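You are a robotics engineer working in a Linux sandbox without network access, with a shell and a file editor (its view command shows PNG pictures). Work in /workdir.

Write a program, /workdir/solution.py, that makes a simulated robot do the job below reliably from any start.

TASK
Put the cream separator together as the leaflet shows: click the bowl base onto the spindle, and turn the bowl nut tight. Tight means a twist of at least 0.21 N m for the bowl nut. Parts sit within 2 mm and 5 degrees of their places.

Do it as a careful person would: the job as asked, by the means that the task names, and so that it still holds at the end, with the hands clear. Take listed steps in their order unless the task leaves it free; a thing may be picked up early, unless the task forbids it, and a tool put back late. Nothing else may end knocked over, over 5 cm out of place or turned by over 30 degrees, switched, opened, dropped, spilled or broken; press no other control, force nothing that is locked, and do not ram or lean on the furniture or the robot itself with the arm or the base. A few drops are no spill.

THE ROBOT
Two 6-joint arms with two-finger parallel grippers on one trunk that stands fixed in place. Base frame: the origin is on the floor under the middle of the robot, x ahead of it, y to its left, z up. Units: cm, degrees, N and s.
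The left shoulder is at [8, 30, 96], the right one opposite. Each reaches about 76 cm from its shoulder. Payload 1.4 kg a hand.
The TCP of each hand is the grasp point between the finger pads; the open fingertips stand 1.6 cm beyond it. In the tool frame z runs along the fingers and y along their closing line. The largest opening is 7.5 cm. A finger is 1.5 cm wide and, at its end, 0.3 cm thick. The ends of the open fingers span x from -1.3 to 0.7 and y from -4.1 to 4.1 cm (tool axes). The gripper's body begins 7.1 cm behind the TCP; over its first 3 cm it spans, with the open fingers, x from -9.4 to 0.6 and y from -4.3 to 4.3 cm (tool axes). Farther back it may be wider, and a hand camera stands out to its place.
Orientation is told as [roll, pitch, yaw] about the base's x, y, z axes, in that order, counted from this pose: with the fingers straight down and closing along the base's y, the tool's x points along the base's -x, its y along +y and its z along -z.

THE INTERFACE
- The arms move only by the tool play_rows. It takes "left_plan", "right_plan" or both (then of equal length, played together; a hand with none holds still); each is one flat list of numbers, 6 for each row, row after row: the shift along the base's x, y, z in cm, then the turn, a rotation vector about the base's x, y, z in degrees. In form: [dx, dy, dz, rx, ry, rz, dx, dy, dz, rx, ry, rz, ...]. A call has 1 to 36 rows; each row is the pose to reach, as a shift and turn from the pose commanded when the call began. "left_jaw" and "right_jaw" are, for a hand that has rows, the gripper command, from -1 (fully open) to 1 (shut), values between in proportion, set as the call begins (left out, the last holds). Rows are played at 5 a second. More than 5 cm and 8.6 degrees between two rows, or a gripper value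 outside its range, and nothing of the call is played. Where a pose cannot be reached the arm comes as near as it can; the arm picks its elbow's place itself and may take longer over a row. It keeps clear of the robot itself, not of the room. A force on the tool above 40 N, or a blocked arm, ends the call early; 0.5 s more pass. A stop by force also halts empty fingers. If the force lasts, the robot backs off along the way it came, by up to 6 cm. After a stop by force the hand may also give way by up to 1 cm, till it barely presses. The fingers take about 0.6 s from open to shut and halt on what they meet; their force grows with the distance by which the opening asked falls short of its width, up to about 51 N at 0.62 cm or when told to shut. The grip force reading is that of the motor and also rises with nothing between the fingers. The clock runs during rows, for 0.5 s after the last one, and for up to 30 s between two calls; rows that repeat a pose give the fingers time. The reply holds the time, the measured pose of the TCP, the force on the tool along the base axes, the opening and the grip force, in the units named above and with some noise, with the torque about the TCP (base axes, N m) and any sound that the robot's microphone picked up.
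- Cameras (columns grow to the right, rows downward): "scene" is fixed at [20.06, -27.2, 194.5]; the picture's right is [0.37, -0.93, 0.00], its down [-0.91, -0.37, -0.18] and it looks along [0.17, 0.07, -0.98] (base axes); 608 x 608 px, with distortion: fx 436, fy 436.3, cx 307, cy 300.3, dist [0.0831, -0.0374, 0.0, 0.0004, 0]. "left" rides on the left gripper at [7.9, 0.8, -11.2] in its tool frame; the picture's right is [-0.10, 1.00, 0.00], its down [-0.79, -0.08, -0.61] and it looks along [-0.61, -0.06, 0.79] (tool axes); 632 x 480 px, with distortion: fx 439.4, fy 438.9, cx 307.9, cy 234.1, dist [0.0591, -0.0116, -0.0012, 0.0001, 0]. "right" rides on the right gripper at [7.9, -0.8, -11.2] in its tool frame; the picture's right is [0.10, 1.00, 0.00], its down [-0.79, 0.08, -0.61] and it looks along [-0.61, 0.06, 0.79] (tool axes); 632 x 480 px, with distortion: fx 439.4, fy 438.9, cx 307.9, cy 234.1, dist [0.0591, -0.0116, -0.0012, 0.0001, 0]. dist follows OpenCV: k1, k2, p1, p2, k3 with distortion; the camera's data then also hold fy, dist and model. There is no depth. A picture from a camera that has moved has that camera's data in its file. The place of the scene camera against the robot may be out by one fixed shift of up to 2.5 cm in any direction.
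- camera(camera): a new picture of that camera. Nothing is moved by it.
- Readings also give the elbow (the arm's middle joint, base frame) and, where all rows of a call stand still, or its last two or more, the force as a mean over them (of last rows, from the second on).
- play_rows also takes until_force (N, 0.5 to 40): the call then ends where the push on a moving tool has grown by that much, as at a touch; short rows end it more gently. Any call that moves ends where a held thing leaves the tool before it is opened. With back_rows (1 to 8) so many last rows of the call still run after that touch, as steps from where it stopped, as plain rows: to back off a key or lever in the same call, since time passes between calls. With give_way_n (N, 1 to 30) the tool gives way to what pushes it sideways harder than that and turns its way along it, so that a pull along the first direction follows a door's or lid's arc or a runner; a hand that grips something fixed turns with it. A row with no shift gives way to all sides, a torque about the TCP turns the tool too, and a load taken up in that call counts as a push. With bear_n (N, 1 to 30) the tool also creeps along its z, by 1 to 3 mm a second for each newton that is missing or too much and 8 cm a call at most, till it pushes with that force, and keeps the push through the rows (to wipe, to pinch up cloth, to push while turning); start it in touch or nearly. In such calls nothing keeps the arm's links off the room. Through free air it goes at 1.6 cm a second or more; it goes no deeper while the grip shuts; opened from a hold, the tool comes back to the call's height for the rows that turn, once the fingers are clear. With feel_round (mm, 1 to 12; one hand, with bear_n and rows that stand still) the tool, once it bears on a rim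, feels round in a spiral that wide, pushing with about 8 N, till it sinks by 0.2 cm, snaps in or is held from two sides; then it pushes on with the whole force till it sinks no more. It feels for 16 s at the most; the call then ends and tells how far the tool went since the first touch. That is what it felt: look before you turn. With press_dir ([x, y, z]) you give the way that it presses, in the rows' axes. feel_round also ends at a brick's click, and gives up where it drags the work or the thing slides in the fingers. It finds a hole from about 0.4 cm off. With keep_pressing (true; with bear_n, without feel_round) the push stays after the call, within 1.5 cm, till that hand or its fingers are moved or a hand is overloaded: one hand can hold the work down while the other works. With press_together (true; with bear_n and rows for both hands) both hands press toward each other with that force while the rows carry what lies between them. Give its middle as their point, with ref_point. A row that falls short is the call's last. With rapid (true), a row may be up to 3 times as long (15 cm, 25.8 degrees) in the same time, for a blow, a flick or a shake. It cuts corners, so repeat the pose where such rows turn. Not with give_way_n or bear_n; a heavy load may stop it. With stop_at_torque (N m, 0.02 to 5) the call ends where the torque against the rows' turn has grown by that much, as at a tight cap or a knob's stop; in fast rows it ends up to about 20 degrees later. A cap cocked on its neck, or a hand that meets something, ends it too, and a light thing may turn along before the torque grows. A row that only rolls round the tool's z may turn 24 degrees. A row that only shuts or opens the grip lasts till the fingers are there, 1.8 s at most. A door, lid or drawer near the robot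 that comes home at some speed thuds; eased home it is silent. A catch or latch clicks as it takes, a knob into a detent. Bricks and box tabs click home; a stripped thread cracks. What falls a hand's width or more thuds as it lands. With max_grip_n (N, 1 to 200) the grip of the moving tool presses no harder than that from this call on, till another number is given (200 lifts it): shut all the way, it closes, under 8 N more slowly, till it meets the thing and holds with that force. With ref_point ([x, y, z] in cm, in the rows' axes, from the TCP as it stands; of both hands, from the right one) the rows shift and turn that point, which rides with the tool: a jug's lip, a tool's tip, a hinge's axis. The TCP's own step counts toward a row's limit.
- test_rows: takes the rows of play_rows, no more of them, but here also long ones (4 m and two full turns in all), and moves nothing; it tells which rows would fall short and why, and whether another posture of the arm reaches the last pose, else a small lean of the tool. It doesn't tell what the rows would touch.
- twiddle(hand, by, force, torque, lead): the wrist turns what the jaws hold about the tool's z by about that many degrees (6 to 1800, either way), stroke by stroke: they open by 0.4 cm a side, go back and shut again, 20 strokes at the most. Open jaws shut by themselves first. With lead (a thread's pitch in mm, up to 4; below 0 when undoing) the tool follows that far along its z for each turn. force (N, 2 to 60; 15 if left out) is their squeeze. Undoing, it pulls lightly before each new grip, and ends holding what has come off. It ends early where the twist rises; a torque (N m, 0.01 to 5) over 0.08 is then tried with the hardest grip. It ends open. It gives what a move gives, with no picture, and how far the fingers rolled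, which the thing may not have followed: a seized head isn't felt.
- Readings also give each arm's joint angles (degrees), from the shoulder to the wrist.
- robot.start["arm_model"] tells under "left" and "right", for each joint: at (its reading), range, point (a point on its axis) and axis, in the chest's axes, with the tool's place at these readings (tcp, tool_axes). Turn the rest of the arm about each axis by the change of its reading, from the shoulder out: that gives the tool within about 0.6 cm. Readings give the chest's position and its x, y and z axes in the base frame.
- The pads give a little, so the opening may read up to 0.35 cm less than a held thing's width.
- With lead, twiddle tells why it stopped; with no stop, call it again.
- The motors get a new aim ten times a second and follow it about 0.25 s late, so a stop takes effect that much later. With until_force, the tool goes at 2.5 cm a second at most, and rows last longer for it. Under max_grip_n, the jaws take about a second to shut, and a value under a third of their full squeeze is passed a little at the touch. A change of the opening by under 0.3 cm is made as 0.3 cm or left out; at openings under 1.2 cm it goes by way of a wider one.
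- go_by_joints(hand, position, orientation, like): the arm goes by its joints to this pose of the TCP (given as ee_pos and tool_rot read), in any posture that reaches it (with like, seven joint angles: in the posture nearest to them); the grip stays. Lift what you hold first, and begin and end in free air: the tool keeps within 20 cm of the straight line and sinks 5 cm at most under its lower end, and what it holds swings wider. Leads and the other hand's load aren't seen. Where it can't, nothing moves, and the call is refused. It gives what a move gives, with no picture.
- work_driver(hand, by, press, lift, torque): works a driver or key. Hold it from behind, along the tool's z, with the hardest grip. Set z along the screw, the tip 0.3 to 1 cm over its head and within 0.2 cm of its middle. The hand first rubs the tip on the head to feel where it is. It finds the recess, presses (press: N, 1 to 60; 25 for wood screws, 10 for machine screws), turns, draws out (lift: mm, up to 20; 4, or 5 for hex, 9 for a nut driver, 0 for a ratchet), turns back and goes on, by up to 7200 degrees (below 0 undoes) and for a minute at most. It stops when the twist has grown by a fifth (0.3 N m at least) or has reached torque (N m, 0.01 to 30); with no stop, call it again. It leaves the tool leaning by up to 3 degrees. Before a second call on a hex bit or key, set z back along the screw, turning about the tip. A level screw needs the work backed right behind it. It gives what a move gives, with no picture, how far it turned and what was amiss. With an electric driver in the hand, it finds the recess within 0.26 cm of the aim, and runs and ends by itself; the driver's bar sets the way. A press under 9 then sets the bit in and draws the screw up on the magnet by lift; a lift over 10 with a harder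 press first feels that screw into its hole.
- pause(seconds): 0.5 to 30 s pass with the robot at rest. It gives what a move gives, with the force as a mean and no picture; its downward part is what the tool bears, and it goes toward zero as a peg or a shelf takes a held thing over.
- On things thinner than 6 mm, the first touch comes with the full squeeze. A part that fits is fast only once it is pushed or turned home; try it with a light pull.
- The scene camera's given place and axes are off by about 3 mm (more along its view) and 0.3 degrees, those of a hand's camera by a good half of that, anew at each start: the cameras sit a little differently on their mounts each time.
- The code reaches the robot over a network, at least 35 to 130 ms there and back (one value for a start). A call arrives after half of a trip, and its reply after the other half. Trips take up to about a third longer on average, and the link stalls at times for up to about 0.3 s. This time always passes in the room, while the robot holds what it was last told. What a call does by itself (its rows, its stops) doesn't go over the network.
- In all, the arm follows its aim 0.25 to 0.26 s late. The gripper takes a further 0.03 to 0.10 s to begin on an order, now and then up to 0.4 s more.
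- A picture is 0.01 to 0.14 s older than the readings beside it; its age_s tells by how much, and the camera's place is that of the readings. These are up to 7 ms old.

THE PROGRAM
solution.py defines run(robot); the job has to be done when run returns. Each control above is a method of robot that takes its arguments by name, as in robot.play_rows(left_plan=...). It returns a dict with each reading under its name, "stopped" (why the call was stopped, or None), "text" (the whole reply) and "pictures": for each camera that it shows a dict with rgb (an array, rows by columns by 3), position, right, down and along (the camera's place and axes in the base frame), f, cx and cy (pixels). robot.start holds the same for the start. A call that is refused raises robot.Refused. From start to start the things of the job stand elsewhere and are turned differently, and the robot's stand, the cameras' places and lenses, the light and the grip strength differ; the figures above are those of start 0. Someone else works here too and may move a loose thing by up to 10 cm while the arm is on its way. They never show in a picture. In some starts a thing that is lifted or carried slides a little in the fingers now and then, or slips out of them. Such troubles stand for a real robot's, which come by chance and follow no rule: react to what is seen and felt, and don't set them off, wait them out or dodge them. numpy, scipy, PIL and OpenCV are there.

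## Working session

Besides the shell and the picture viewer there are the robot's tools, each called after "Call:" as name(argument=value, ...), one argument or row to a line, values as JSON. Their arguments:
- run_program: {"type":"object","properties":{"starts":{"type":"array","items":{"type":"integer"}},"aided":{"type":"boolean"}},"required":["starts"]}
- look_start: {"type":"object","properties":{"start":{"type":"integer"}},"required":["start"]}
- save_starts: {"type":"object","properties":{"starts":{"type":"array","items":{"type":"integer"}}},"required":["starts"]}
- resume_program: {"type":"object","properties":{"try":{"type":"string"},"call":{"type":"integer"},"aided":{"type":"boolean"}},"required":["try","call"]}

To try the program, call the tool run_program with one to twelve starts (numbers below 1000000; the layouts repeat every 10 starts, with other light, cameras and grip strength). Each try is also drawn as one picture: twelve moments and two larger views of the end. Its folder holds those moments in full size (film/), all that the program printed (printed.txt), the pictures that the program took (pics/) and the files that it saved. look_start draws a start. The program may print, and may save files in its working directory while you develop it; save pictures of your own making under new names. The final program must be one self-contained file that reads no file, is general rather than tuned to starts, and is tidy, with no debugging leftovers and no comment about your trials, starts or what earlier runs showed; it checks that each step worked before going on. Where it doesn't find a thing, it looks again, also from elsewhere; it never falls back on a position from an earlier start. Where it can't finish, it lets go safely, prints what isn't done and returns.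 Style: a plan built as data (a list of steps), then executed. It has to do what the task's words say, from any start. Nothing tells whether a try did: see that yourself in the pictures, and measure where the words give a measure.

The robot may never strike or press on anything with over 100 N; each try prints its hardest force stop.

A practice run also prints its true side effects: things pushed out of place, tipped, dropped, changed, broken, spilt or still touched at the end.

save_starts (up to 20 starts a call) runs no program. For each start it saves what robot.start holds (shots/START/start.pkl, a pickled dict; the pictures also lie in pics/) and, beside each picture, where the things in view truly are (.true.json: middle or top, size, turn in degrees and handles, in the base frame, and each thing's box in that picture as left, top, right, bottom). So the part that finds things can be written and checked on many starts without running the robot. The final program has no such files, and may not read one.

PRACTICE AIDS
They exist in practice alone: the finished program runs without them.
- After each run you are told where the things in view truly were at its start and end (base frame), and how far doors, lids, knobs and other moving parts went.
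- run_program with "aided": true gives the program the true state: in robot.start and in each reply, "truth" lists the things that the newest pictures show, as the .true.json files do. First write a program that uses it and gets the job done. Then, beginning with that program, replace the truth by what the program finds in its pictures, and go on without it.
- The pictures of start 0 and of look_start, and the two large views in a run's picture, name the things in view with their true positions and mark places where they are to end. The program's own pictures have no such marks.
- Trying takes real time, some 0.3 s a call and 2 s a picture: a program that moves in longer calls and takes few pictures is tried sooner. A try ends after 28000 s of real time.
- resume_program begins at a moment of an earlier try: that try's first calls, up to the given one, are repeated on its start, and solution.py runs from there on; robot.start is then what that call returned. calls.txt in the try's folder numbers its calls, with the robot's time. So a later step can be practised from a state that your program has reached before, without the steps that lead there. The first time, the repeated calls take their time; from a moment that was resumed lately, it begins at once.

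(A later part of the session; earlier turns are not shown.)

```bash
cd /workdir && cat src/d_arm.py src/e_world.py
```

```text
# ---------------------------------------------------------------- the arms

class Belief:
    """One Gaussian over everything uncertain: the arms' flaws, the scene camera's and the things' places."""

    def __init__(self):
        self.mean, self.cov = np.zeros(0), np.zeros((0, 0))

    def add(self, mean, cov):
        cells = np.arange(len(mean)) + len(self.mean)
        self.mean, self.cov = np.append(self.mean, mean), np.pad(self.cov, (0, len(mean)))
        self.cov[np.ix_(cells, cells)] = cov
        return cells

    def copy(self):
        return self.mean.copy(), self.cov.copy()

    def blur(self, cells, spread, keep=1.0):
        self.mean[cells] *= keep
        self.cov[cells] *= keep
        self.cov[:, cells] *= keep
        self.cov[cells, cells] += np.square(spread)

    def set(self, cells, mean, spread, like=None):
        """Gives cells a new value that is as sure as other cells are, less a spread of its own."""
        self.cov[cells] = 0 if like is None else self.cov[like]
        self.cov[:, cells] = 0 if like is None else self.cov[:, like]
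        self.mean[cells] = mean
        self.blur(cells, spread)


class Chain:
    """An arm's geometry.

    Its flaws are a shift and turn at each joint and at the tool, a drift of the tool, and how far the
    joints sag under the arm's weight.
    """
    WEIGHTS = ((1, 1.2), (2, 1.0), (3, 0.5), (5, 0.8))

    def __init__(self, start, side):
        model = start["arm_model"][side]
        chest = frame(squared_up(start["chest axes"]), start["chest position"])
        real = [i for i, axis in enumerate(model["axis"]) if any(axis)]
        self.home, self.limits = np.array(model["at"])[real], np.array(model["range"], float)[real]
        self.limits[2, 0] = max(self.limits[2, 0], 15)
        axes = np.array(model["axis"])[real] @ chest[:3, :3].T
        self.axes = axes / length(axes)[:, None]
        self.pivots = carry(chest, np.vstack([np.array(model["point"])[real], model["tcp"]]))
        self.tool = frame(chest[:3, :3] @ squared_up(model["tool_axes"]), self.pivots[6])

    def doubt(self):
        """The covariance of the flaws before anything is seen."""
        cov = np.diag(np.square([.5, .5, .6, .7, .7, .7] + [.1, .1, .1, .25, .25, .25] * 5
                                + [.15, .15, .15, 1, 1, 1] + list(DRIFT) + [0, .12, .2, .5, .5, 0]))
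        for i, axis in enumerate(self.axes):
            cov[6 * i + 3:6 * i + 6, 6 * i + 3:6 * i + 6] += np.outer(axis, axis) * 1.7 ** 2
        return cov

    def links(self, joints, flaws=None):
        """How the pieces before each joint, and the tool, are moved from where they are in the model."""
        def about(turn, pivot, shift=0):
            return frame(turn, pivot - turn @ pivot + shift)

        if flaws is not None:
            joints = joints + flaws[48:] * self.loads(joints)
            bends = flaws[:42].reshape(7, 6)
        turns = spin(self.axes * (joints - self.home)[..., None])
        motion, motions = np.broadcast_to(np.eye(4), joints.shape[:-1] + (4, 4)), []
        for i, pivot in enumerate(self.pivots):
            if flaws is not None:
                motion = motion @ about(spin(bends[i, 3:]), pivot, bends[i, :3])
            motions.append(motion)
            if i < 6:
                motion = motion @ about(turns[..., i, :, :], pivot)
        return np.stack(motions, -3)

    def hinges(self, links):
        pivots = (links[..., :3, :3] @ self.pivots[..., None])[..., 0] + links[..., :3, 3]
        return pivots, (links[..., :6, :3, :3] @ self.axes[..., None])[..., 0]

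    def loads(self, joints):
        """The torque of the arm's weight about each joint, N m."""
        pivots, axes = self.hinges(self.links(joints))
        total = 0
        for i, mass in self.WEIGHTS:
            levers = pivots[..., i:i + 2, :].mean(-2, keepdims=True) - pivots[..., :6, :]
            total = total + (np.cross(levers, -0.098 * mass * UP) * axes).sum(-1) * (np.arange(6) <= i)
        return total

    def pose(self, joints, flaws=None):
        pose = self.links(joints, flaws)[..., 6, :, :] @ self.tool
        return pose if flaws is None else nudged(pose, flaws[42:48])

    def rates(self, joints):
        """The tool's shift and turn for a degree of each joint, one joint to a row."""
        pivots, axes = self.hinges(self.links(joints))
        return np.concatenate([np.radians(np.cross(axes, pivots[..., 6:, :] - pivots[..., :6, :])), axes], -1)

    def flaw_rates(self, joints, flaws):
        """How each flaw shifts and turns the tool about the base's origin, one flaw to a row."""
        links = self.links(joints, flaws)
        pivots, axes = self.hinges(links)
        rows = []
        for turn, pivot in zip([*links[:, :3, :3], np.eye(3)], [*pivots, pivots[6]]):
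            rows += [np.c_[turn.T, np.zeros((3, 3))], np.c_[np.radians(np.cross(pivot, turn.T)), turn.T]]
        rows.append(np.c_[np.radians(np.cross(pivots[:6], axes)), axes] * self.loads(joints)[:, None])
        return np.vstack(rows)

    def solve(self, poses, seed, flaws=None):
        """The joints for tool poses, and how far short they fall."""
        joints = np.broadcast_to(seed, poses.shape[:-2] + (6,)).astype(float)
        weight = np.array([1, 1, 1, .35, .35, .35])
        for _ in range(25):
            miss = step_between(self.pose(joints, flaws), poses) * weight
            if length(miss).max() < 1e-3:
                break
            rates = self.rates(joints) * weight
            normal = rates @ np.swapaxes(rates, -1, -2) + 1e-4 * np.eye(6)
            step = np.linalg.solve(normal, rates @ miss[..., None])[..., 0]
            held = (joints <= self.limits[:, 0]) & (step < 0) | (joints >= self.limits[:, 1]) & (step > 0)
            step = np.linalg.solve(normal + 1e3 * held[..., None] * np.eye(6), rates @ miss[..., None])[..., 0]
            step /= np.maximum(np.abs(step).max(-1, keepdims=True) / 25, 1)
            joints = np.clip(joints + step, *self.limits.T)
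        return joints, length(miss)


DRIFT = np.array([.05, .05, .05, .1, .1, .1])
LAG = np.array([.46, .81, .31, .39, .40, .33])      # degrees by which friction keeps each joint behind
PLAY = np.array([.6, 0, 0, 0, 0, 0])                # the share of that lag which a joint's reading hides
STIFFNESS = np.array([80, 80, 80, 10, 10, 10])      # N m for a radian
SIDEWAYS = [0, 4, 5]                                # the joints that rest while the tool goes up or down
FULL_OPENING = 7.5
# A finger in the tool frame, with y counted from its pad: its outline as the hand's camera sees it ...
FINGER_LINES = [[(.71, 2.37, -5), (.70, .74, -1.1), (.70, .26, 1.6), (.69, 0, 1.59)],
                [(-.44, 0, 1.6), (-1.73, 0, .12), (-3.66, 0, -2.8)]]
# ... and its sections: z, least x and thickness. Its greatest x is the same all along.
FINGER_SECTIONS = np.array([(1.6, -.5, .28), (0, -2, .55), (-1.1, -3.1, .75), (-2.8, -4.8, 1.45), (-4.6, -9, 2.2),
                            (-6.2, -9, 2.6)])
FINGER_BACK = 0.7


def finger_points(opening, heights, across):
    """Points round both fingers' sections at heights along the tool's z: finger, height, point, xyz."""
    back, thickness = (np.interp(heights, FINGER_SECTIONS[::-1, 0], FINGER_SECTIONS[::-1, i]) for i in (1, 2))
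    corners = [np.stack(np.broadcast_arrays(x, opening / 2 + y, heights), -1)
               for x in np.linspace(FINGER_BACK, back, across) for y in (0, thickness)]
    return np.stack(corners, 1) * np.array([[1, 1, 1], [1, -1, 1]])[:, None, None]


def spheres_at(points, radii):
    return np.concatenate([points, np.broadcast_to(radii, points.shape[:-1])[..., None]], -1)


class Stopped(Trouble):
    """A move that the robot ended early."""


class Arm:
    """One arm with its camera. Poses are true ones, as far as the belief knows the arm's flaws."""

    def __init__(self, robot, side, belief):
        self.robot, self.side, self.belief = robot, side, belief
        self.chain = Chain(robot.start, side)
        self.cells = belief.add(np.zeros(54), self.chain.doubt())
        self.joints = self.chain.home
        self.aim = self.chain.solve(self.told(robot.start), self.joints)[0]
        self.wish, self.looked = self.aim, self.aim
        self.read(robot.start)
        self.mount = np.linalg.inv(self.told(robot.start)) @ Picture(robot.start["pictures"][side]).pose
        self.fingers, self.finger_fits = np.eye(4), []
        self.ways, self.bias = np.zeros((2, 6))
        self.load, self.hold = None, None

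    @property
    def flaws(self):
        return self.belief.mean[self.cells]

    @property
    def foot(self):
        """The point of the tool that has to be in place: the foot of its load, or else the TCP."""
        return self.hold[:3, 3] if self.load else np.zeros(3)

    def told(self, reading):
        axes = Rotation.from_euler("xyz", reading[self.side + "_tool_rot"], degrees=True).as_matrix()
        return frame(axes @ FINGERS_DOWN, reading[self.side + "_ee_pos"])

    def read(self, reading):
        joints = self.chain.solve(self.told(reading), self.joints)[0]
        self.joints = joints - PLAY * np.clip(self.aim - joints, -0.35, 0.35)
        self.opening, self.reading = reading[self.side + "_gripper_width"], reading

    def pose(self, joints=None):
        return self.chain.pose(self.joints if joints is None else joints, self.flaws) @ self.fingers

    def azimuth(self, place):
        return bearing(place - self.chain.pivots[0])

    def distance(self, place):
        return length((place - self.chain.pivots[0])[..., :2])

    def solve(self, poses):
        seed = np.tile([0., 30, 80, 30, 90, 0], poses.shape[:-2] + (1,))
        away = poses[..., :3, 3] - self.chain.pivots[0]
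        seed[..., 0] = np.degrees(np.arctan2(away[..., 1], away[..., 0])) * self.chain.axes[0, 2]
        return self.chain.solve(poses @ np.linalg.inv(self.fingers), seed, self.flaws)

    def reaches(self, poses):
        """The joints for poses, and which of these lie well within the arm's range."""
        joints, short = self.solve(poses)
        room = np.minimum(joints - self.chain.limits[:, 0], self.chain.limits[:, 1] - joints).min(-1)
        return joints, (short < 0.02) & (room > 6)

    # The camera

    def camera_pose(self):
        return self.chain.pose(self.joints, self.flaws) @ self.mount

    def camera_rates(self):
        return self.chain.flaw_rates(self.joints, self.flaws)

    def snap(self):
        """A new picture, with the gripper marked in it."""
        picture = Picture(self.robot.camera(camera=self.side)["pictures"][self.side])
        keep = math.exp(-length(self.joints - self.looked) / 25)
        self.belief.blur(self.cells[42:48], DRIFT * math.sqrt(1.3 - keep ** 2), keep)
        self.belief.blur(self.cells[5:6], 0.08)
        self.looked = self.joints
        picture.pose = self.mount
        if self.load is None and len(self.finger_fits) < 6:
            self.find_fingers(picture)
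        for finger in carry(self.fingers, finger_points(self.opening, FINGER_SECTIONS[:, 0], 2)):
            for pair in zip(finger, finger[1:]):
                picture.cover(np.vstack(pair), 3)
        rail = np.array([[FINGER_BACK, y, z] for y in (-7, 7) for z in (-6.0, -9.5)])
        picture.cover(carry(self.fingers, rail), 4)
        picture.pose = self.camera_pose()
        return picture

    def find_fingers(self, picture):
        """Measures where the fingers truly are before the camera."""
        rows = []
        for line, side in itertools.product(FINGER_LINES, (1, -1)):
            ends = (np.array(line) + [0, self.opening / 2, 0]) * [1, side, 1]
            for start, end in zip(ends, ends[1:]):
                count = max(3, int(length(end - start) / 0.12))
                places = start + np.outer((np.arange(count) + 0.5) / count, end - start)
                rows.append(np.stack(np.broadcast_arrays(places, end - start), 1))
        outline, firmness = np.concatenate(rows), np.diag(1 / np.square([.2, .2, .2, .05, .05, .05]))
        pose = self.fingers
        for reach in (12, 9, 6, 4, 3, 2, 2):
            info, draw, share = picture.pull(placed(outline, pose), reach, pose[:3, 3])
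            pose = nudged(pose, np.linalg.solve(info + firmness, draw - firmness @ step_between(np.eye(4), pose)))
        if share > 0.55:
            self.finger_fits.append(step_between(np.eye(4), pose))
            self.fingers = nudged(np.eye(4), np.median(self.finger_fits, 0))

    def finger_spheres(self, joints, opening):
        """Spheres (x, y, z, radius) that hold the fingers, for each set of joint angles."""
        points = finger_points(opening, np.r_[1.6:-1.5:-.5, -2:-6.3:-.7], 8).reshape(-1, 3)
        return spheres_at(carry(self.pose(joints), points), 0.02 * (1.6 - points[:, 2]))

    def body_spheres(self, joints):
        """Spheres that hold the palm, the camera on its rod, the wrist and the forearm."""
        palm = [(x, y, -7.2, 1.0) for x in np.arange(-8.6, 0.1, 1.2) for y in np.arange(-4.8, 4.9, 1.2)]
        wrist = [(-4.4, 0, z, 5.5) for z in (-12.5, -16, -20, -24)]
        rod = [(*(self.mount[:3, 3] * [share, share, 1]), 1.2) for share in (0, .2, .4, .6, .8)]
        hand = np.vstack([palm, wrist, rod, [*self.mount[:3, 3], 2.4]])
        pivots = self.chain.hinges(self.chain.links(joints, self.flaws))[0]
        forearm = np.linspace(pivots[..., 2, :], pivots[..., 3, :], 7, axis=-2)
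        return np.concatenate([spheres_at(carry(self.pose(joints), hand[:, :3]), hand[:, 3]), spheres_at(forearm, 5.0)], -2)

    def spheres(self, joints):
        """Spheres that hold the arm and its load."""
        parts = [self.finger_spheres(joints, self.opening), self.body_spheres(joints)]
        if self.load:
            parts.append(spheres_at(carry(self.pose(joints) @ self.hold, self.load.shape.hull()), 0.0))
        return np.concatenate(parts, -2)

    # Moves

    def play(self, path, strains=0, **options):
        """Plays rows of joint angles, each sent ahead by the lag that friction will cause."""
        aims = []
        for joints in path:
            self.ways = np.clip(self.ways + (joints - self.wish) / 0.15, -1, 1)
            self.wish = joints
            aims.append(joints + LAG * self.ways + self.bias)
        aims = np.array(aims) + strains
        for first in range(0, len(aims), 36):
            self.send(aims[first:first + 36], **options)

    def send(self, aims, **options):
        rows = step_between(self.chain.pose(self.aim), self.chain.pose(aims))
        try:
            reading = self.robot.play_rows(**{self.side + "_plan": rows.ravel().tolist()}, **options)
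        except self.robot.Refused as refusal:
            self.wish = self.aim
            raise Trouble(f"a move was refused: {refusal}") from refusal
        short = "out of reach" in reading["text"]
        why = reading["stopped"] or short and "a pose was out of reach"
        self.aim = self.chain.solve(self.told(reading), self.joints)[0] if why else aims[-1]
        self.read(reading)
< truncated lines 303-367 >
... return (carry(self.pose(), self.foot) - carry(pose, self.foot)) @ spin(UP * self.azimuth(pose[:3, 3]))

    def trim(self, pose, within_cm, height_cm):
        """Bobs straight up and down again till the foot is neither too far out nor too high or low."""
        for attempt in range(6):
            out, _, up = self.offset(pose)
            log("   trim", self.offset(pose), "err", self.wish - self.joints)  # DEV
            if max(abs(out) / within_cm, abs(up) / height_cm) < 1 + 0.15 * attempt:
                break
            error = np.clip(self.wish - self.joints, -1, 1)
            error[SIDEWAYS] = 0
            self.bias += 0.4 * error
            self.slide(raised(pose, 1.5), pose, pace=0.4)

    def jaws(self, opening, force=200, rows=2):
        """Sets the fingers to an opening, pressing no harder than the force."""
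        command = float(np.clip(1 - 2 * opening / FULL_OPENING, -1, 1))
        self.send(np.tile(self.aim, (rows, 1)), max_grip_n=force, **{self.side + "_jaw": command})

    def strain(self, joints, push):
        """How far beyond its place each joint must be aimed for the tool to push down with a force."""
        return -np.degrees(np.degrees(self.chain.rates(joints)[..., 2]) / 100 * push / STIFFNESS)

    def press(self, force):
        """Pushes straight down on what the tool touches, up to a force, and eases off again."""
        peak = self.aim + self.strain(self.wish, force)
        with suppress(Stopped):
            self.send(np.vstack([self.ramp([self.aim, peak], 1.8), peak, self.ramp([peak, self.aim], 3.6), self.aim]))

    def sweep(self, poses, push=0, **options):
        """Goes through poses that lie close together, pushing down on the way."""
        path = self.solve(poses)[0]
        path = np.vstack([self.ramp([self.wish, path[0]], 1.5), path, path[-1], path[-1]])
        pushes = np.full((len(path), 1), float(push))
        pushes[[0, -1]] *= [[0.5], [0]]
        self.play(path, self.strain(path, pushes), **options)

    def twist(self, point):
        """The torque that the tool meets about an upright axis through a point, against a clockwise turn."""
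        lever = (self.pose()[:3, 3] - point) / 100
        return self.reading[self.side + "_torque"][2] + np.cross(lever, self.reading[self.side + "_ft_force"])[2]


# ---------------------------------------------------------------- what is known of the table

STANDING = np.diag(np.square([.4, .4, .01, .05, .05, 5]))       # the doubt of a part's pose on its level
SITTING = np.diag(np.square([.15, .15, .4, 4, 4, 4]))           # and just after it was let go
JOLT = np.array([.2, .2, .2, .3, .3, .3])                       # and that of a tool whose joints' play has shifted


class Thing:
    """A part or a stand: where the belief has it, and whether it stands there."""

    def __init__(self, belief, kind):
        self.belief, self.kind, self.shape = belief, kind, SHAPES[kind]
        self.cells = belief.add(np.zeros(4), np.zeros((4, 4)))
        self.standing, self.fitted, self.seen, self.stand = False, False, False, None
        self.miss = np.zeros(6)     # its shift and turn from its seat, as last measured

    @property
    def place(self):
        return self.belief.mean[self.cells[:3]]

    @property
    def yaw(self):
        return self.belief.mean[self.cells[3]]

    @property
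    def pose(self):
        return upright(self.place, self.yaw)

    def put(self, place, yaw, spread, like=None):
        self.belief.set(self.cells, np.append(place, yaw), spread, like and like.cells)
        self.standing = True


class SceneCamera:
    def __init__(self, robot, belief):
        self.robot, self.belief = robot, belief
        self.given = Picture(robot.start["pictures"]["scene"]).pose
        self.cells = belief.add(np.zeros(6), np.diag(np.square([1.3, 1.3, 1.3, .25, .25, .25])))

    def camera_pose(self):
        return nudged(self.given, self.belief.mean[self.cells])

    def camera_rates(self):
        turns = np.radians(np.cross(self.camera_pose()[:3, 3], np.eye(3)))
        return np.block([[np.eye(3), np.zeros((3, 3))], [turns, np.eye(3)]])

    def snap(self):
        picture = Picture(self.robot.camera(camera="scene")["pictures"]["scene"])
        picture.pose = self.camera_pose()
        return picture


class World:
    """The things on the table, and the cameras that tell where they are."""

    def __init__(self, robot):
        self.belief = Belief()
        self.arms = [Arm(robot, side, self.belief) for side in HANDS]
        self.scene = SceneCamera(robot, self.belief)
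        self.things = []
        self.front = None       # the least x at which parts stood

    @property
    def drive(self):
        return next(thing for thing in self.things if thing.kind == "drive unit")

    def add(self, kind):
        self.things.append(Thing(self.belief, kind))
        return self.things[-1]

    def standing(self, kind=None):
        return [thing for thing in self.things if thing.standing and kind in (None, thing.kind)]

    def bodies(self, *but):
        """The shapes and poses of everything that stands or is held."""
        held = [(arm.load.shape, arm.pose() @ arm.hold) for arm in self.arms if arm.load and arm.load not in but]
        return held + [(thing.shape, thing.pose) for thing in self.standing() if thing not in but]

    def rates(self, camera, camera_rates, thing, pivot):
        """How each cell of the belief shifts and turns a thing, about a pivot, before a camera."""
        rates = np.zeros((6, len(self.belief.mean)))
        rates[[0, 1, 2, 5], thing.cells] = 1
        shifts, turns = camera_rates[:, :3], camera_rates[:, 3:]
        rates[:, camera.cells] = -np.c_[shifts + np.radians(np.cross(turns, pivot)), turns].T
        return rates

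    def outlines(self, picture, things):
        outlines = {}
        for thing in things:
            middle = within(picture.pose, thing.place + UP * thing.shape.height / 2)
            if middle[2] > 3 and (np.abs(middle[:2]) < 0.8 * middle[2] + thing.shape.span).all():
                outlines[thing] = picture.outline(thing.shape, thing.pose, self.bodies(thing))
        return {thing: outline for thing, outline in outlines.items() if len(outline) > 20}

    def line_up(self, picture, camera, things):
        """Moves the belief to where the things roughly show, by the largest group of matches that agree."""
        belief, camera_rates, sightings = self.belief, camera.camera_rates(), []
        for thing in things:
            middle = thing.place + UP * thing.shape.height / 2
            slopes = (picture.project(middle + 0.01 * np.eye(3)) - picture.project(middle)).T * 100
            rates = slopes @ self.rates(camera, camera_rates, thing, middle)[:3]
            doubt = math.sqrt(np.trace(rates @ belief.cov @ rates.T))
            if doubt > 2.5 and thing.shape.radius:
                shifts, scores = picture.match([(thing.shape, thing.pose)], min(2.5 * doubt + 4, 110), self.bodies(thing))
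                if scores.max() > SURE:
                    sightings.append((scores.max(), rates, shifts[scores.argmax()], 1.5 * picture.shrink_at(middle)))
        sightings.sort(key=lambda sighting: -sighting[0])
        groups = [(0, 0)]
        for seed in range(min(len(sightings), 5)):
            change, cov, worth = np.zeros(len(belief.mean)), belief.cov, 0
            for score, rates, shift, noise in [sightings[seed], *sightings[:seed], *sightings[seed + 1:]]:
                firmness = np.linalg.inv(rates @ cov @ rates.T + noise ** 2 * np.eye(2))
                miss = shift - rates @ change
                if miss @ firmness @ miss < 14:
                    gain = cov @ rates.T @ firmness
                    change, cov, worth = change + gain @ miss, cov - gain @ rates @ cov, worth + score
            groups.append((worth, change))
        belief.mean = belief.mean + max(groups, key=lambda group: group[0])[1]

    def study(self, picture, camera, trust=1.0, rough=True):
        """Updates the belief by a picture.

        Returns, for each thing in view, the share of its outline on edges, and the share of all outlines.
        """
        belief, prior = self.belief, self.belief.mean.copy()
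        picture.pose = camera.camera_pose()
        outlines = self.outlines(picture, self.standing())
        if rough:
            self.line_up(picture, camera, sorted(outlines, key=lambda thing: -len(outlines[thing]))[:10])
        for reach in (6, 4, 3, 2, 2):
            picture.pose, camera_rates = camera.camera_pose(), camera.camera_rates()
            if reach in (6, 3):
                outlines = self.outlines(picture, self.standing())
            info, draw, shares = np.zeros(belief.cov.shape), np.zeros(len(prior)), {}
            for thing, outline in outlines.items():
                own_info, own_draw, shares[thing] = picture.pull(placed(outline, thing.pose), reach, thing.place)
                if reach > 2 or shares[thing] > 0.3:
                    rates = self.rates(camera, camera_rates, thing, thing.place)
                    info, draw = info + trust * rates.T @ own_info @ rates, draw + trust * rates.T @ own_draw
            cov = np.linalg.solve(np.eye(len(prior)) + belief.cov @ info, belief.cov)
            belief.mean = prior + cov @ (draw + info @ (belief.mean - prior))
        belief.cov = (cov + cov.T) / 2
        return shares, np.average(list(shares.values()), weights=[len(o) for o in outlines.values()]) if shares else 0

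    def look(self, arm):
        """Takes and studies a hand's picture. Returns it with the shares of the things' outlines that it bears out."""
        belief = self.belief
        for thing in self.standing():
            belief.blur(thing.cells, [.004, .004, .002, .02])
        picture = arm.snap()
        before = arm.pose()  # DEV
        prior = belief.copy()
        shares, fit = self.study(picture, arm)
        if fit < 0.55 and shares:
            first, (belief.mean, belief.cov) = belief.copy(), map(np.copy, prior)
            belief.blur(arm.cells[42:48], JOLT)
            other_shares, other_fit = self.study(picture, arm)
            log("  again", fit, other_fit)  # DEV
            if other_fit > fit + 0.08:
                shares, fit = other_shares, other_fit
            else:
                belief.mean, belief.cov = first
        if fit < 0.36:
            log("  picture not matched", dev_shares(shares))  # DEV
            (belief.mean, belief.cov), shares = prior, dict.fromkeys(shares, 0)
        picture.pose = arm.camera_pose()
        for thing in shares:
            if shares[thing] < 0.55 and thing.shape.radius and not thing.fitted and thing.kind != "drive unit":
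                self.follow(picture, thing, shares)
            thing.seen |= shares[thing] > 0.45
        dev_picture(self, picture); log("  look", arm.side, "jump", step_between(before, arm.pose()), dev_shares(shares))  # DEV
        return picture, shares

    def jog(self, stand):
        """Allows for a stand having been pushed a little, along with those on its board and what waits on them."""
        group = [thing for thing in self.standing() if (thing.stand or thing).kind == stand.kind]
        middle = np.mean([thing.place for thing in group], 0)
        ways = np.zeros((len(self.belief.mean), 3))
        for thing in group:
            x, y, _ = np.radians(thing.place - middle)
            ways[thing.cells] = np.array([[1, 0, -y], [0, 1, x], [0, 0, 0], [0, 0, 1]]) * [.15, .15, .8]
        self.belief.cov += ways @ ways.T

    def follow(self, picture, thing, shares):
        """Looks for a loose thing that shows badly: close to where it was, and for a part then farther round."""
        others = self.bodies(thing)
        if len(picture.outline(thing.shape, thing.pose, others)) < 80:
            return
        pose, share = picture.measure(thing.shape, thing.pose, others, thing.place, STANDING)
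        if share > max(0.55, shares[thing] + 0.15):
            step = step_between(thing.pose, pose)
            log("  nudged", thing.kind, step, shares[thing], share)  # DEV
            for moved in filter(None, (thing, thing.stand)):
                self.belief.mean[moved.cells] += [*step[:2], 0, step[5] * (moved is thing and thing.kind in PARTS)]
                self.belief.blur(moved.cells, [.15, .15, .01, 1.5])
            shares[thing] = share
        elif share < 0.4 and thing.kind in PARTS:
            self.spot(picture, thing, thing.place, shares)

    def taken(self, part, shares):
        """The kinds and places of the other parts, but for those that the shares cast doubt on."""
        return [(other.kind, other.place) for other in self.standing()
                if other is not part and other.kind in PARTS and shares.get(other, 1) > 0.35]

    def spot(self, picture, part, centre, shares):
        """Searches a hand's picture for a part round a place, and enters it where it shows well."""
        fits = [(None, 0)]
        for level in levels_of(part.kind):
            hits = search(picture, part.kind, level, centre[:2] - 13, centre[:2] + 13)
            for _, place in open_hits(part.kind, hits, self.taken(part, shares))[:2]:
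                guess = upright(place, facing(picture, part.shape, place) if part.shape.blocks else 0)
                others = self.bodies(part, part.stand) + group_at(part.kind, place)[1:]
                if len(picture.outline(part.shape, guess, others)) > 50:
                    fits.append(picture.measure(part.shape, guess, others, place, STANDING))
        pose, share = max(fits, key=lambda fit: fit[1])
        log("  spot", part.kind, part.place, pose is not None and pose[:3, 3], share)  # DEV
        if share > 0.58 or share > 0.42 and length(pose[:3, 3] - part.place) < 1:
            self.enter(picture, part, pose[:3, 3], 0.4)
            shares[part] = share

    def enter(self, picture, part, place, spread):
        """Takes a part, and the stand that it waits on, into the belief where a picture shows it."""
        part.put(place, facing(picture, part.shape, place) if part.shape.blocks else 0, [spread, spread, .03, 4])
        kind, height = STANDS.get(part.kind, (None, 0))
        if kind and place[2] > TABLE + height / 2:
            foot = place - UP * height
            known = [stand for stand in self.standing(kind) if length(stand.place - foot) < 3]
            part.stand = known[0] if known else part.stand or self.add(kind)
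            part.stand.put(foot, 0 if SHAPES[kind].radius else facing(picture, SHAPES[kind], foot), [.06, .06, .03, 4], part)
        else:
            part.stand = None

    def lift_for(self, part, place):
        """How far a part at a place has to rise to be well above all that lies under or within it."""
        return max(other.place[2] + other.shape.height + 1 - place[2] if length((other.place - place)[:2])
                   < max(part.shape.radius, other.shape.radius) else 0 for other in self.standing() if other is not part)
```

```bash
cd /workdir && cat src/a_geometry.py src/b_shapes.py mock.py
```

```text
"""Puts the cream separator together.

The parts are found in the scene picture and measured in the hands' pictures by their outlines.
The same pictures teach a filter how far each arm's readings are off. Units: cm, degrees, N.
"""
import itertools
import math
from contextlib import suppress
from dataclasses import dataclass, replace

import cv2
import numpy as np
from scipy.spatial.transform import Rotation

TABLE = 74.0
UP = np.array([0.0, 0.0, 1.0])
FINGERS_DOWN = np.diag([-1.0, 1.0, -1.0])
HANDS = ("right", "left")


class Trouble(Exception):
    """A step that did not work."""


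# ---------------------------------------------------------------- geometry

def spin(vector):
    """The rotation matrices of rotation vectors in degrees."""
    x, y, z = np.moveaxis(np.radians(np.asarray(vector, float)), -1, 0)
    angle = np.sqrt(x * x + y * y + z * z)[..., None, None] + 1e-12
    zero = np.zeros_like(x)
    cross = np.stack([zero, -z, y, z, zero, -x, -y, x, zero], -1).reshape(x.shape + (3, 3)) / angle
    return np.eye(3) + np.sin(angle) * cross + (1 - np.cos(angle)) * (cross @ cross)


def frame(axes, place):
    """Poses as 4 x 4 matrices."""
    axes, place = np.asarray(axes, float), np.asarray(place, float)
    pose = np.zeros(np.broadcast_shapes(axes.shape[:-2], place.shape[:-1]) + (4, 4))
    pose[..., :3, :3], pose[..., :3, 3], pose[..., 3, 3] = axes, place, 1
    return pose


def upright(place, yaw=0.0):
    return frame(spin(UP * yaw), place)


def pitched(place, yaw, pitch):
    """A tool pose whose fingers lean forward from straight down and close along a level line."""
    return frame(spin(UP * yaw) @ spin([0, -pitch, 0]) @ FINGERS_DOWN, place)


def raised(pose, height):
    return frame(pose[..., :3, :3], pose[..., :3, 3] + np.multiply.outer(height, UP))


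def nudged(pose, step):
    """The pose after a shift and a turn about its own origin, both in base axes."""
    return frame(spin(step[..., 3:]) @ pose[..., :3, :3], pose[..., :3, 3] + step[..., :3])


def step_between(start, end):
    turn = end[..., :3, :3] @ np.swapaxes(start[..., :3, :3], -1, -2)
    shift = end[..., :3, 3] - start[..., :3, 3]
    vector = Rotation.from_matrix(turn.reshape(-1, 3, 3)).as_rotvec(degrees=True)
    return np.concatenate([shift, vector.reshape(shift.shape)], -1)


def carry(pose, points):
    """Points of the pose's frame in the frame outside it."""
    return points @ np.swapaxes(pose[..., :3, :3], -1, -2) + (
        pose[:3, 3] if pose.ndim == 2 else pose[..., None, :3, 3])


def within(pose, points):
    return (points - pose[:3, 3]) @ pose[:3, :3]


def squared_up(axes):
    u, _, v = np.linalg.svd(np.array(axes, float).T)
    return u @ v


def wrap(angle):
    return (angle + 180) % 360 - 180


def bearing(vector):
    return math.degrees(math.atan2(vector[1], vector[0]))


def tilt_of(pose):
    return math.degrees(math.acos(np.clip(pose[2, 2], -1, 1)))


def length(vector):
    return np.linalg.norm(vector, axis=-1)


# ---------------------------------------------------------------- the parts' shapes

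@dataclass
class Block:
    """A box on a turned body, by its extents in the body's frame. Only a sharp one's edges are looked for."""
    x: tuple
    y: tuple
    z: tuple
    colour: str
    sharp: bool = True

    def __post_init__(self):
        self.low, self.high = np.array([self.x, self.y, self.z], float).T

    def corners(self, height):
        return np.array([[self.x[i], self.y[j], height] for i, j in ((0, 0), (1, 0), (1, 1), (0, 1))])

    def edges(self):
        """The ends of each edge and the direction that it is seen from."""
        foot, top = map(self.corners, self.z)
        for i in range(4 if self.sharp else 0):
            yield top[i - 1], top[i], UP
            side = np.cross(foot[i] - foot[i - 1], UP)
            yield foot[i - 1], foot[i], side / length(side)

    def clearance(self, points):
        beyond = np.maximum(self.low - points, points - self.high)
        return length(np.maximum(beyond, 0)) + np.minimum(beyond.max(-1), 0)

    def hides(self, points, eye):
        way = eye - points + 1e-9
        ends = np.array([(self.low - points) / way, (self.high - points) / way])
        return np.maximum(ends.min(0).max(-1), 1e-4) < np.minimum(ends.max(0).min(-1), 1)


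class Shape:
    """A turned body. Its section is a list of corners (radius, height), counter-clockwise."""

    def __init__(self, colour, section, blocks=()):
        self.colour, self.blocks = colour, blocks
        self.corners = np.array(section, float).reshape(-1, 2)
        self.sides = np.roll(self.corners, -1, 0) - self.corners
        self.normals = self.sides[:, ::-1] * [1, -1] / length(self.sides)[:, None]
        self.radius, self.height = self.corners.max(0, initial=0)
        self.height = max([self.height] + [block.z[1] for block in blocks])
        self.span = max([self.radius] + [length(block.corners(0)).max() for block in blocks])

    def hides(self, points, eye):
        """Which points the body hides from the eye; all in its own frame."""
        hidden = np.zeros(len(points), bool)
        middle, way = UP * self.height / 2, eye - points
        share = np.clip(((middle - points) * way).sum(1) / (way * way).sum(1), 0, 1)
        near = length(points + share[:, None] * way - middle) < math.hypot(self.span, self.height / 2)
        if near.any():
            hidden[near] = self._crosses(points[near], way[near])
            for block in self.blocks:
                hidden[near] |= block.hides(points[near], eye)
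        return hidden

    def _crosses(self, points, way):
        (r, z), (dr, dz) = self.corners.T, self.sides.T
        flat = np.abs(dz) < 1e-3
        slope = dr / np.where(flat, 1, dz)
        pp, pw, ww = ((a[:, :2] * b[:, :2]).sum(1)[:, None] for a, b in ((points, points), (points, way), (way, way)))
        height, climb = points[:, 2:], way[:, 2:] + 1e-9
        r0, r1 = r + slope * (height - z), slope * climb
        a, b, c = ww - r1 * r1 + 1e-9, pw - r0 * r1, pp - r0 * r0
        root = np.sqrt(np.maximum(b * b - a * c, 0))
        hit = np.zeros(a.shape, bool)
        for t in ((-b - root) / a, (-b + root) / a):
            rise = height + t * climb - z
            hit |= ~flat & (root > 0) & (t > 1e-4) & (t < 1) & (rise * (rise - dz) < 0)
        t = (z - height) / climb
        out = np.sqrt(np.maximum(pp + 2 * t * pw + t * t * ww, 0)) - r
        return (hit | flat & (t > 1e-4) & (t < 1) & (out * (out - dr) < 0)).any(1)

    def outline(self, eye, gap, section=True, blocks=True):
        """Points a gap apart on the edges that the eye sees: place, tangent and the way out of the body."""
        rows = [np.zeros((0, 3, 3))]
        reach, toward = math.hypot(*eye[:2]) + 1e-6, math.atan2(eye[1], eye[0])
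        for i, ((r, z), side, normal) in enumerate(zip(self.corners, self.sides, self.normals) if section else ()):
            if r > 0:
                angles = toward + np.linspace(0, 2 * math.pi, int(np.clip(2 * math.pi * r / gap, 10, 160)), False)
                out = normal + self.normals[i - 1]
                round_about = turned([1, 0], angles + math.pi / 2)
                rows.append(np.stack([turned([r, z], angles), round_about, turned(out / length(out), angles)], 1))
            count = int(length(side) / gap)
            grazing = (r - normal[1] * (eye[2] - z) / max(normal[0], 1e-6)) / reach
            if normal[0] > 0.1 and abs(grazing) < 0.98 and count:
                places = [r, z] + np.outer((np.arange(count) + 0.5) / count, side)
                for angle in toward + np.array([1, -1]) * math.acos(grazing):
                    angles = np.full(count, angle)
                    rows.append(np.stack([turned(v, angles) for v in (places, side / length(side), normal)], 1))
        for block in self.blocks if blocks else ():
            for start, end, out in block.edges():
                count = int(length(end - start) / gap)
                places = start + np.outer((np.arange(count) + 0.5) / max(count, 1), end - start)
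                rows.append(np.stack(np.broadcast_arrays(places, (end - start) / length(end - start), out), 1))
        rows = np.concatenate(rows)
        return rows[~self.hides(rows[:, 0] + 0.04 * rows[:, 2], eye)]

    def surface(self, gap):
        """Points a gap apart all over the turned body, and their normals."""
        rows = [np.zeros((0, 2, 3))]
        for corner, side, normal in zip(self.corners, self.sides, self.normals):
            rings = math.ceil(length(side) / gap)
            for ring in range(rings):
                place = corner + side * (ring + 0.5) / rings
                count = round(2 * math.pi * place[0] * length(side) / rings / gap ** 2)
                angles = 2.4 * len(rows) + np.linspace(0, 2 * math.pi, count, False)
                rows.append(np.stack([turned(place, angles), turned(normal, angles)], 1))
        return np.concatenate(rows)

    def hull(self):
        """Points that stand for the body where it must keep clear of others."""
        angles = np.linspace(0, 2 * math.pi, 16, False)
        tips = [block.corners(z) * [share, 1, 1] for block in self.blocks for z in block.z for share in (1, .8)]
        return np.concatenate([turned(corner, angles) for corner in self.corners] + tips)

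    def clearance(self, points):
        """How far points of its own frame are from the body; below 0 inside it."""
        gaps = np.full(points.shape[:-1], np.inf)
        if len(self.corners):
            offsets = np.stack([length(points[..., :2]), points[..., 2]], -1)[..., None, :] - self.corners
            share = np.clip((offsets * self.sides).sum(-1) / (self.sides ** 2).sum(-1), 0, 1)
            gaps = length(offsets - share[..., None] * self.sides).min(-1)
            level = offsets[..., 1] / (self.sides[:, 1] + 1e-9)
            crossings = ((level >= 0) & (level < 1) & (offsets[..., 0] < level * self.sides[:, 0])).sum(-1)
            gaps = np.where(crossings % 2, -gaps, gaps)
        for block in self.blocks:
            gaps = np.minimum(gaps, block.clearance(points))
        return gaps


def turned(section_points, angles):
    """Points or directions (radius, height) of a section, turned about the axis by angles in radians."""
    r, z = np.moveaxis(np.asarray(section_points, float), -1, 0)
    return np.stack(np.broadcast_arrays(r * np.cos(angles), r * np.sin(angles), z), -1)


def channel(end, half, height, colour):
    """A spout's channel: two walls and a floor."""
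    walls = [Block((5.3, end), sides, (.47, height), colour) for sides in ((-half, .22 - half), (half - .22, half))]
    return walls + [Block((5.3, end), (-half, half), (.48, .7), colour, False)]


SHAPES = {
    "drive unit": Shape("red", [(0, .78), (4.37, .78), (4.37, 7.02), (5.59, 7.02), (5.59, 7.8), (4.57, 7.8),
                                (4.57, 8.16), (4.3, 8.45), (4.2, 8.45), (4.2, 7.8), (.98, 7.8), (.98, 8.15),
                                (.47, 8.15), (.47, 9.3), (.3, 9.53), (0, 9.53)],
                        [Block((-5.37, 5.37), (-6.14, 6.14), (0, .76), "red"),
                         Block((4.4, 8.8), (-.8, .8), (1, 6.5), "steel", False),
                         Block((8.8, 14), (-1, 1), (1, 3), "wood", False)]),
    "bowl base": Shape("steel", [(0, 0), (3.18, 0), (3.18, .74), (2.55, .74), (2.55, 1.65), (.8, 1.65), (.8, 9.5),
                                 (.64, 9.72), (0, 9.72)]),
    "bowl seal": Shape("red", [(2.75, 0), (3.14, 0), (3.14, .39), (2.75, .39)]),
    "milk distributor": Shape("brass", [(.85, 0), (2.48, 0), (2.48, .3), (1.5, 1.39), (1.18, 1.39), (1.18, 5.2),
                                        (1.02, 5.4), (.85, 5.4)]),
    "cone disc": Shape("steel", [(2.3, 0), (2.48, 0), (2.48, .3), (1.55, 1.33), (1.25, 1.33), (1.25, 1.1)]),
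    "top disc": Shape("blue", [(2.3, 0), (2.48, 0), (2.48, .3), (1.54, 1.25), (1.54, 3), (1.24, 3), (1.24, 1.1)]),
    "bowl hood": Shape("steel", [(2.77, 0), (3.13, 0), (3.13, 4.18), (1.99, 5.31), (1.99, 7.2), (.85, 7.2),
                                 (.85, 6.8), (1.66, 6.8), (1.66, 5.2), (2.77, 3.9)]),
    "bowl nut": Shape("brass", [(.83, 0), (1.59, 0), (1.59, 1.24), (.83, 1.24)]),
    "bowl guard": Shape("red", [(4.68, 0), (5.04, 0), (5.04, 5.4), (4.68, 5.4)]),
    "skim spout": Shape("steel", [(4.2, 0), (4.55, 0), (4.55, .47), (5.47, .47), (5.47, 2.43), (5.19, 2.43),
                                  (5.19, .8), (3.83, .8), (2.6, 1.83), (2.48, 1.83), (3.5, .47), (4.2, .47)],
                        channel(10.9, 1.15, 1.68, "steel")),
    "cream spout": Shape("brass", [(4.75, 0), (5.05, 0), (5.05, .47), (5.47, .47), (5.47, 2.41), (5.2, 2.41),
                                   (5.2, .82), (2.55, .82), (2.55, 1.82), (2.16, 1.82), (2.16, .55), (4.75, .55)],
                         channel(9.6, .72, 1.75, "brass")),
    "float chamber": Shape("steel", [(0, 0), (5.03, 0), (5.03, .47), (5.5, .47), (5.5, .72), (2.58, 1.39),
                                     (2.58, 1.65), (3.15, 1.65), (3.15, 4.5), (2.9, 4.5), (2.9, 1.95), (0, 1.95)]),
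    "milk float": Shape("white", [(0, 0), (2.59, 0), (2.59, .7), (.7, .92), (.7, 2.04), (0, 2.04)]),
    "milk tank": Shape("steel", [(0, 0), (2.75, 0), (2.75, .59), (3.6, .59), (6.9, 3.45), (6.9, 6.54), (6.48, 6.54),
                                 (6.48, 3.5), (3.4, .94), (1.06, .94), (1.06, 2.52), (.69, 2.52), (.69, .94),
                                 (0, .94)]),
    "tank stopper": Shape("black", [(0, 0), (.58, 0), (.58, 6.53), (1.11, 6.53), (1.11, 7.7), (.9, 7.89), (0, 7.89)]),
    "holder": Shape("wood", [(0, 0), (2.39, 0), (2.39, .67), (1.39, .67), (1.39, 2.93), (.7, 2.93), (.7, .67),
                             (0, .67)]),
    "peg": Shape("wood", [(0, .8), (1.47, .8), (1.47, 2.85), (1.17, 2.85), (1.17, 3.3), (0, 3.3)],
                 [Block((-4.2, 4.2), (-4.2, 4.2), (0, .8), "wood", False)]),
    "seal stand": Shape("wood", [], [Block((-2.96, 2.96), (-3.76, 3.76), (0, .77), "wood"),
                                     Block((-.68, .68), (-3.78, 3.78), (.77, 1.98), "wood")]),
}

TRUNK = Shape("white", [(0, 0), (19, 0), (19, 30), (0, 30)])
PARTS = [kind for kind, shape in SHAPES.items() if shape.colour != "wood"]
# What a part waits on, and how high above the table its foot is then.
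STANDS = {"bowl seal": ("seal stand", 2.0), "cone disc": ("peg", 2.1), "top disc": ("peg", 2.1),
          "tank stopper": ("holder", .67)}


def levels_of(kind):
    """The heights at which a loose part's foot can be: on its stand, if it has one, and on the table."""
    return [TABLE + STANDS[kind][1], TABLE] if kind in STANDS else [TABLE]


import pickle,time,sys,copy,os
import main
from main import *
main.LAG[:]=0; main.PLAY[:]=0
DEV['pics']=False; main.dev_picture=lambda *a:None; main.dev_state=lambda *a,**k:None
class Refused(Exception): pass
class Mock:
    Refused=Refused
    def __init__(s,st,scene):
        s.start=st; s.scene=scene; s.r=dict(st); s.t=0; s.job=None
        s.ch={h:Chain(st,h) for h in HANDS}; s.q={h:s.ch[h].home for h in HANDS}
        s.cmd={h:frame(Rotation.from_euler("xyz",st[h+"_tool_rot"],degrees=True).as_matrix()@FINGERS_DOWN,st[h+"_ee_pos"]) for h in HANDS}
    def play_rows(s,**k):
        DEV['calls']+=1
        h='left' if 'left_plan' in k else 'right'; rows=np.array(k[h+'_plan']).reshape(-1,6)
        assert len(rows)<=36
        P=nudged(s.cmd[h],rows); d=step_between(np.concatenate([s.cmd[h][None],P[:-1]]),P)
        if length(d[:,:3]).max()>5 or length(d[:,3:]).max()>8.6: raise Refused('row %s'%d.round(1))
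        s.cmd[h]=P[-1]; s.t+=len(rows)/5+.7
        r=s.r=dict(s.r); r['text']='heard: snap'; r['stopped']=None
        r[h+'_ee_pos']=P[-1][:3,3].tolist(); r[h+'_tool_rot']=Rotation.from_matrix(P[-1][:3,:3]@FINGERS_DOWN).as_euler('xyz',degrees=True).tolist()
        if h+'_jaw' in k: r[h+'_gripper_width']=max((1-k[h+'_jaw'])/2*7.5, GRIPS[DEV['kind']].width if k[h+'_jaw']==1 else 0)
        if 'stop_at_torque' in k:
            nut=s.job.world.standing('bowl nut')
            if nut:
                s.job.world.belief.mean[nut[0].cells[2]]=max(nut[0].place[2]-.3,90.7); r[h+'_torque']=[0,0,.4*(nut[0].place[2]<90.75)]
        return r
    def camera(s,camera):
        DEV['calls']+=1; s.t+=1
        return {'pictures':{camera:s.scene if camera=='scene' else s.start['pictures'][camera]}}
def study(self,picture,camera,trust=1,rough=True): return {t:.8 for t in self.outlines(picture,self.standing())}
World.study=study; Arm.find_fingers=lambda *a:None
Picture.measure=lambda self,shape,guess,*a:(guess,.8)
def spot(self,picture,part,centre,shares): part.standing=True; shares[part]=.8
World.spot=spot
_let=Job.let_go
def let_go(self,leg):
    part=leg.arm.load; _let(self,leg)
    if part.kind=='cone disc': self.world.belief.mean[part.cells[2]]=leg.site.place[2]
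    if part.kind=='bowl seal': self.world.belief.mean[part.cells[2]]=leg.site.place[2]+.6
Job.let_go=let_go
_ins=Job.inspect
def inspect(self,arm,part,site):
    _ins(self,arm,part,site)
    if part.kind=='bowl seal' and part.miss[2]>.3: part.miss[3]=8
Job.inspect=inspect
for s in map(int,sys.argv[1:]):
    os.makedirs(f'v/m{s}',exist_ok=True); DEV.update(dir=f'v/m{s}',file=None,calls=0)
    st,out=pickle.load(open(f'runs/010_start{s}/log.pkl','rb'))
    R=Mock(st,out[0][2]['pictures']['scene']); job=R.job=Job(R); t0=time.time()
    tr={x['name']:np.array(x['centre']) for x in out[0][2]['truth']}
    _so=share_out
    def so(wanted,hits):
        G=_so(wanted,hits); off=np.append(np.median([tr[k][:2]-pl[:2] for k,pl in G if k in tr and k not in('cone disc','skim spout','cream spout','drive unit')],0),0)
        job.world.belief.mean[job.world.scene.cells[:3]]=off; so.off=off
        return G
    main.share_out=so
    _en=World.enter
    def study0(self,picture,camera,trust=1,rough=True):
        if not rough:
            for t in self.things: self.belief.mean[t.cells[:3]]+=so.off
        return study(self,picture,camera)
    World.study=study0
    job.survey()
    for step in PLAN:
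        DEV['kind']=step.kind
        try: job.fit(step)
        except Trouble as e: print(s,'FAILED',step.kind,e)
    job.park(*job.world.arms)
    print(s,'cpu',round(time.time()-t0),'sim',round(R.t),'calls',DEV['calls'],flush=True)
```

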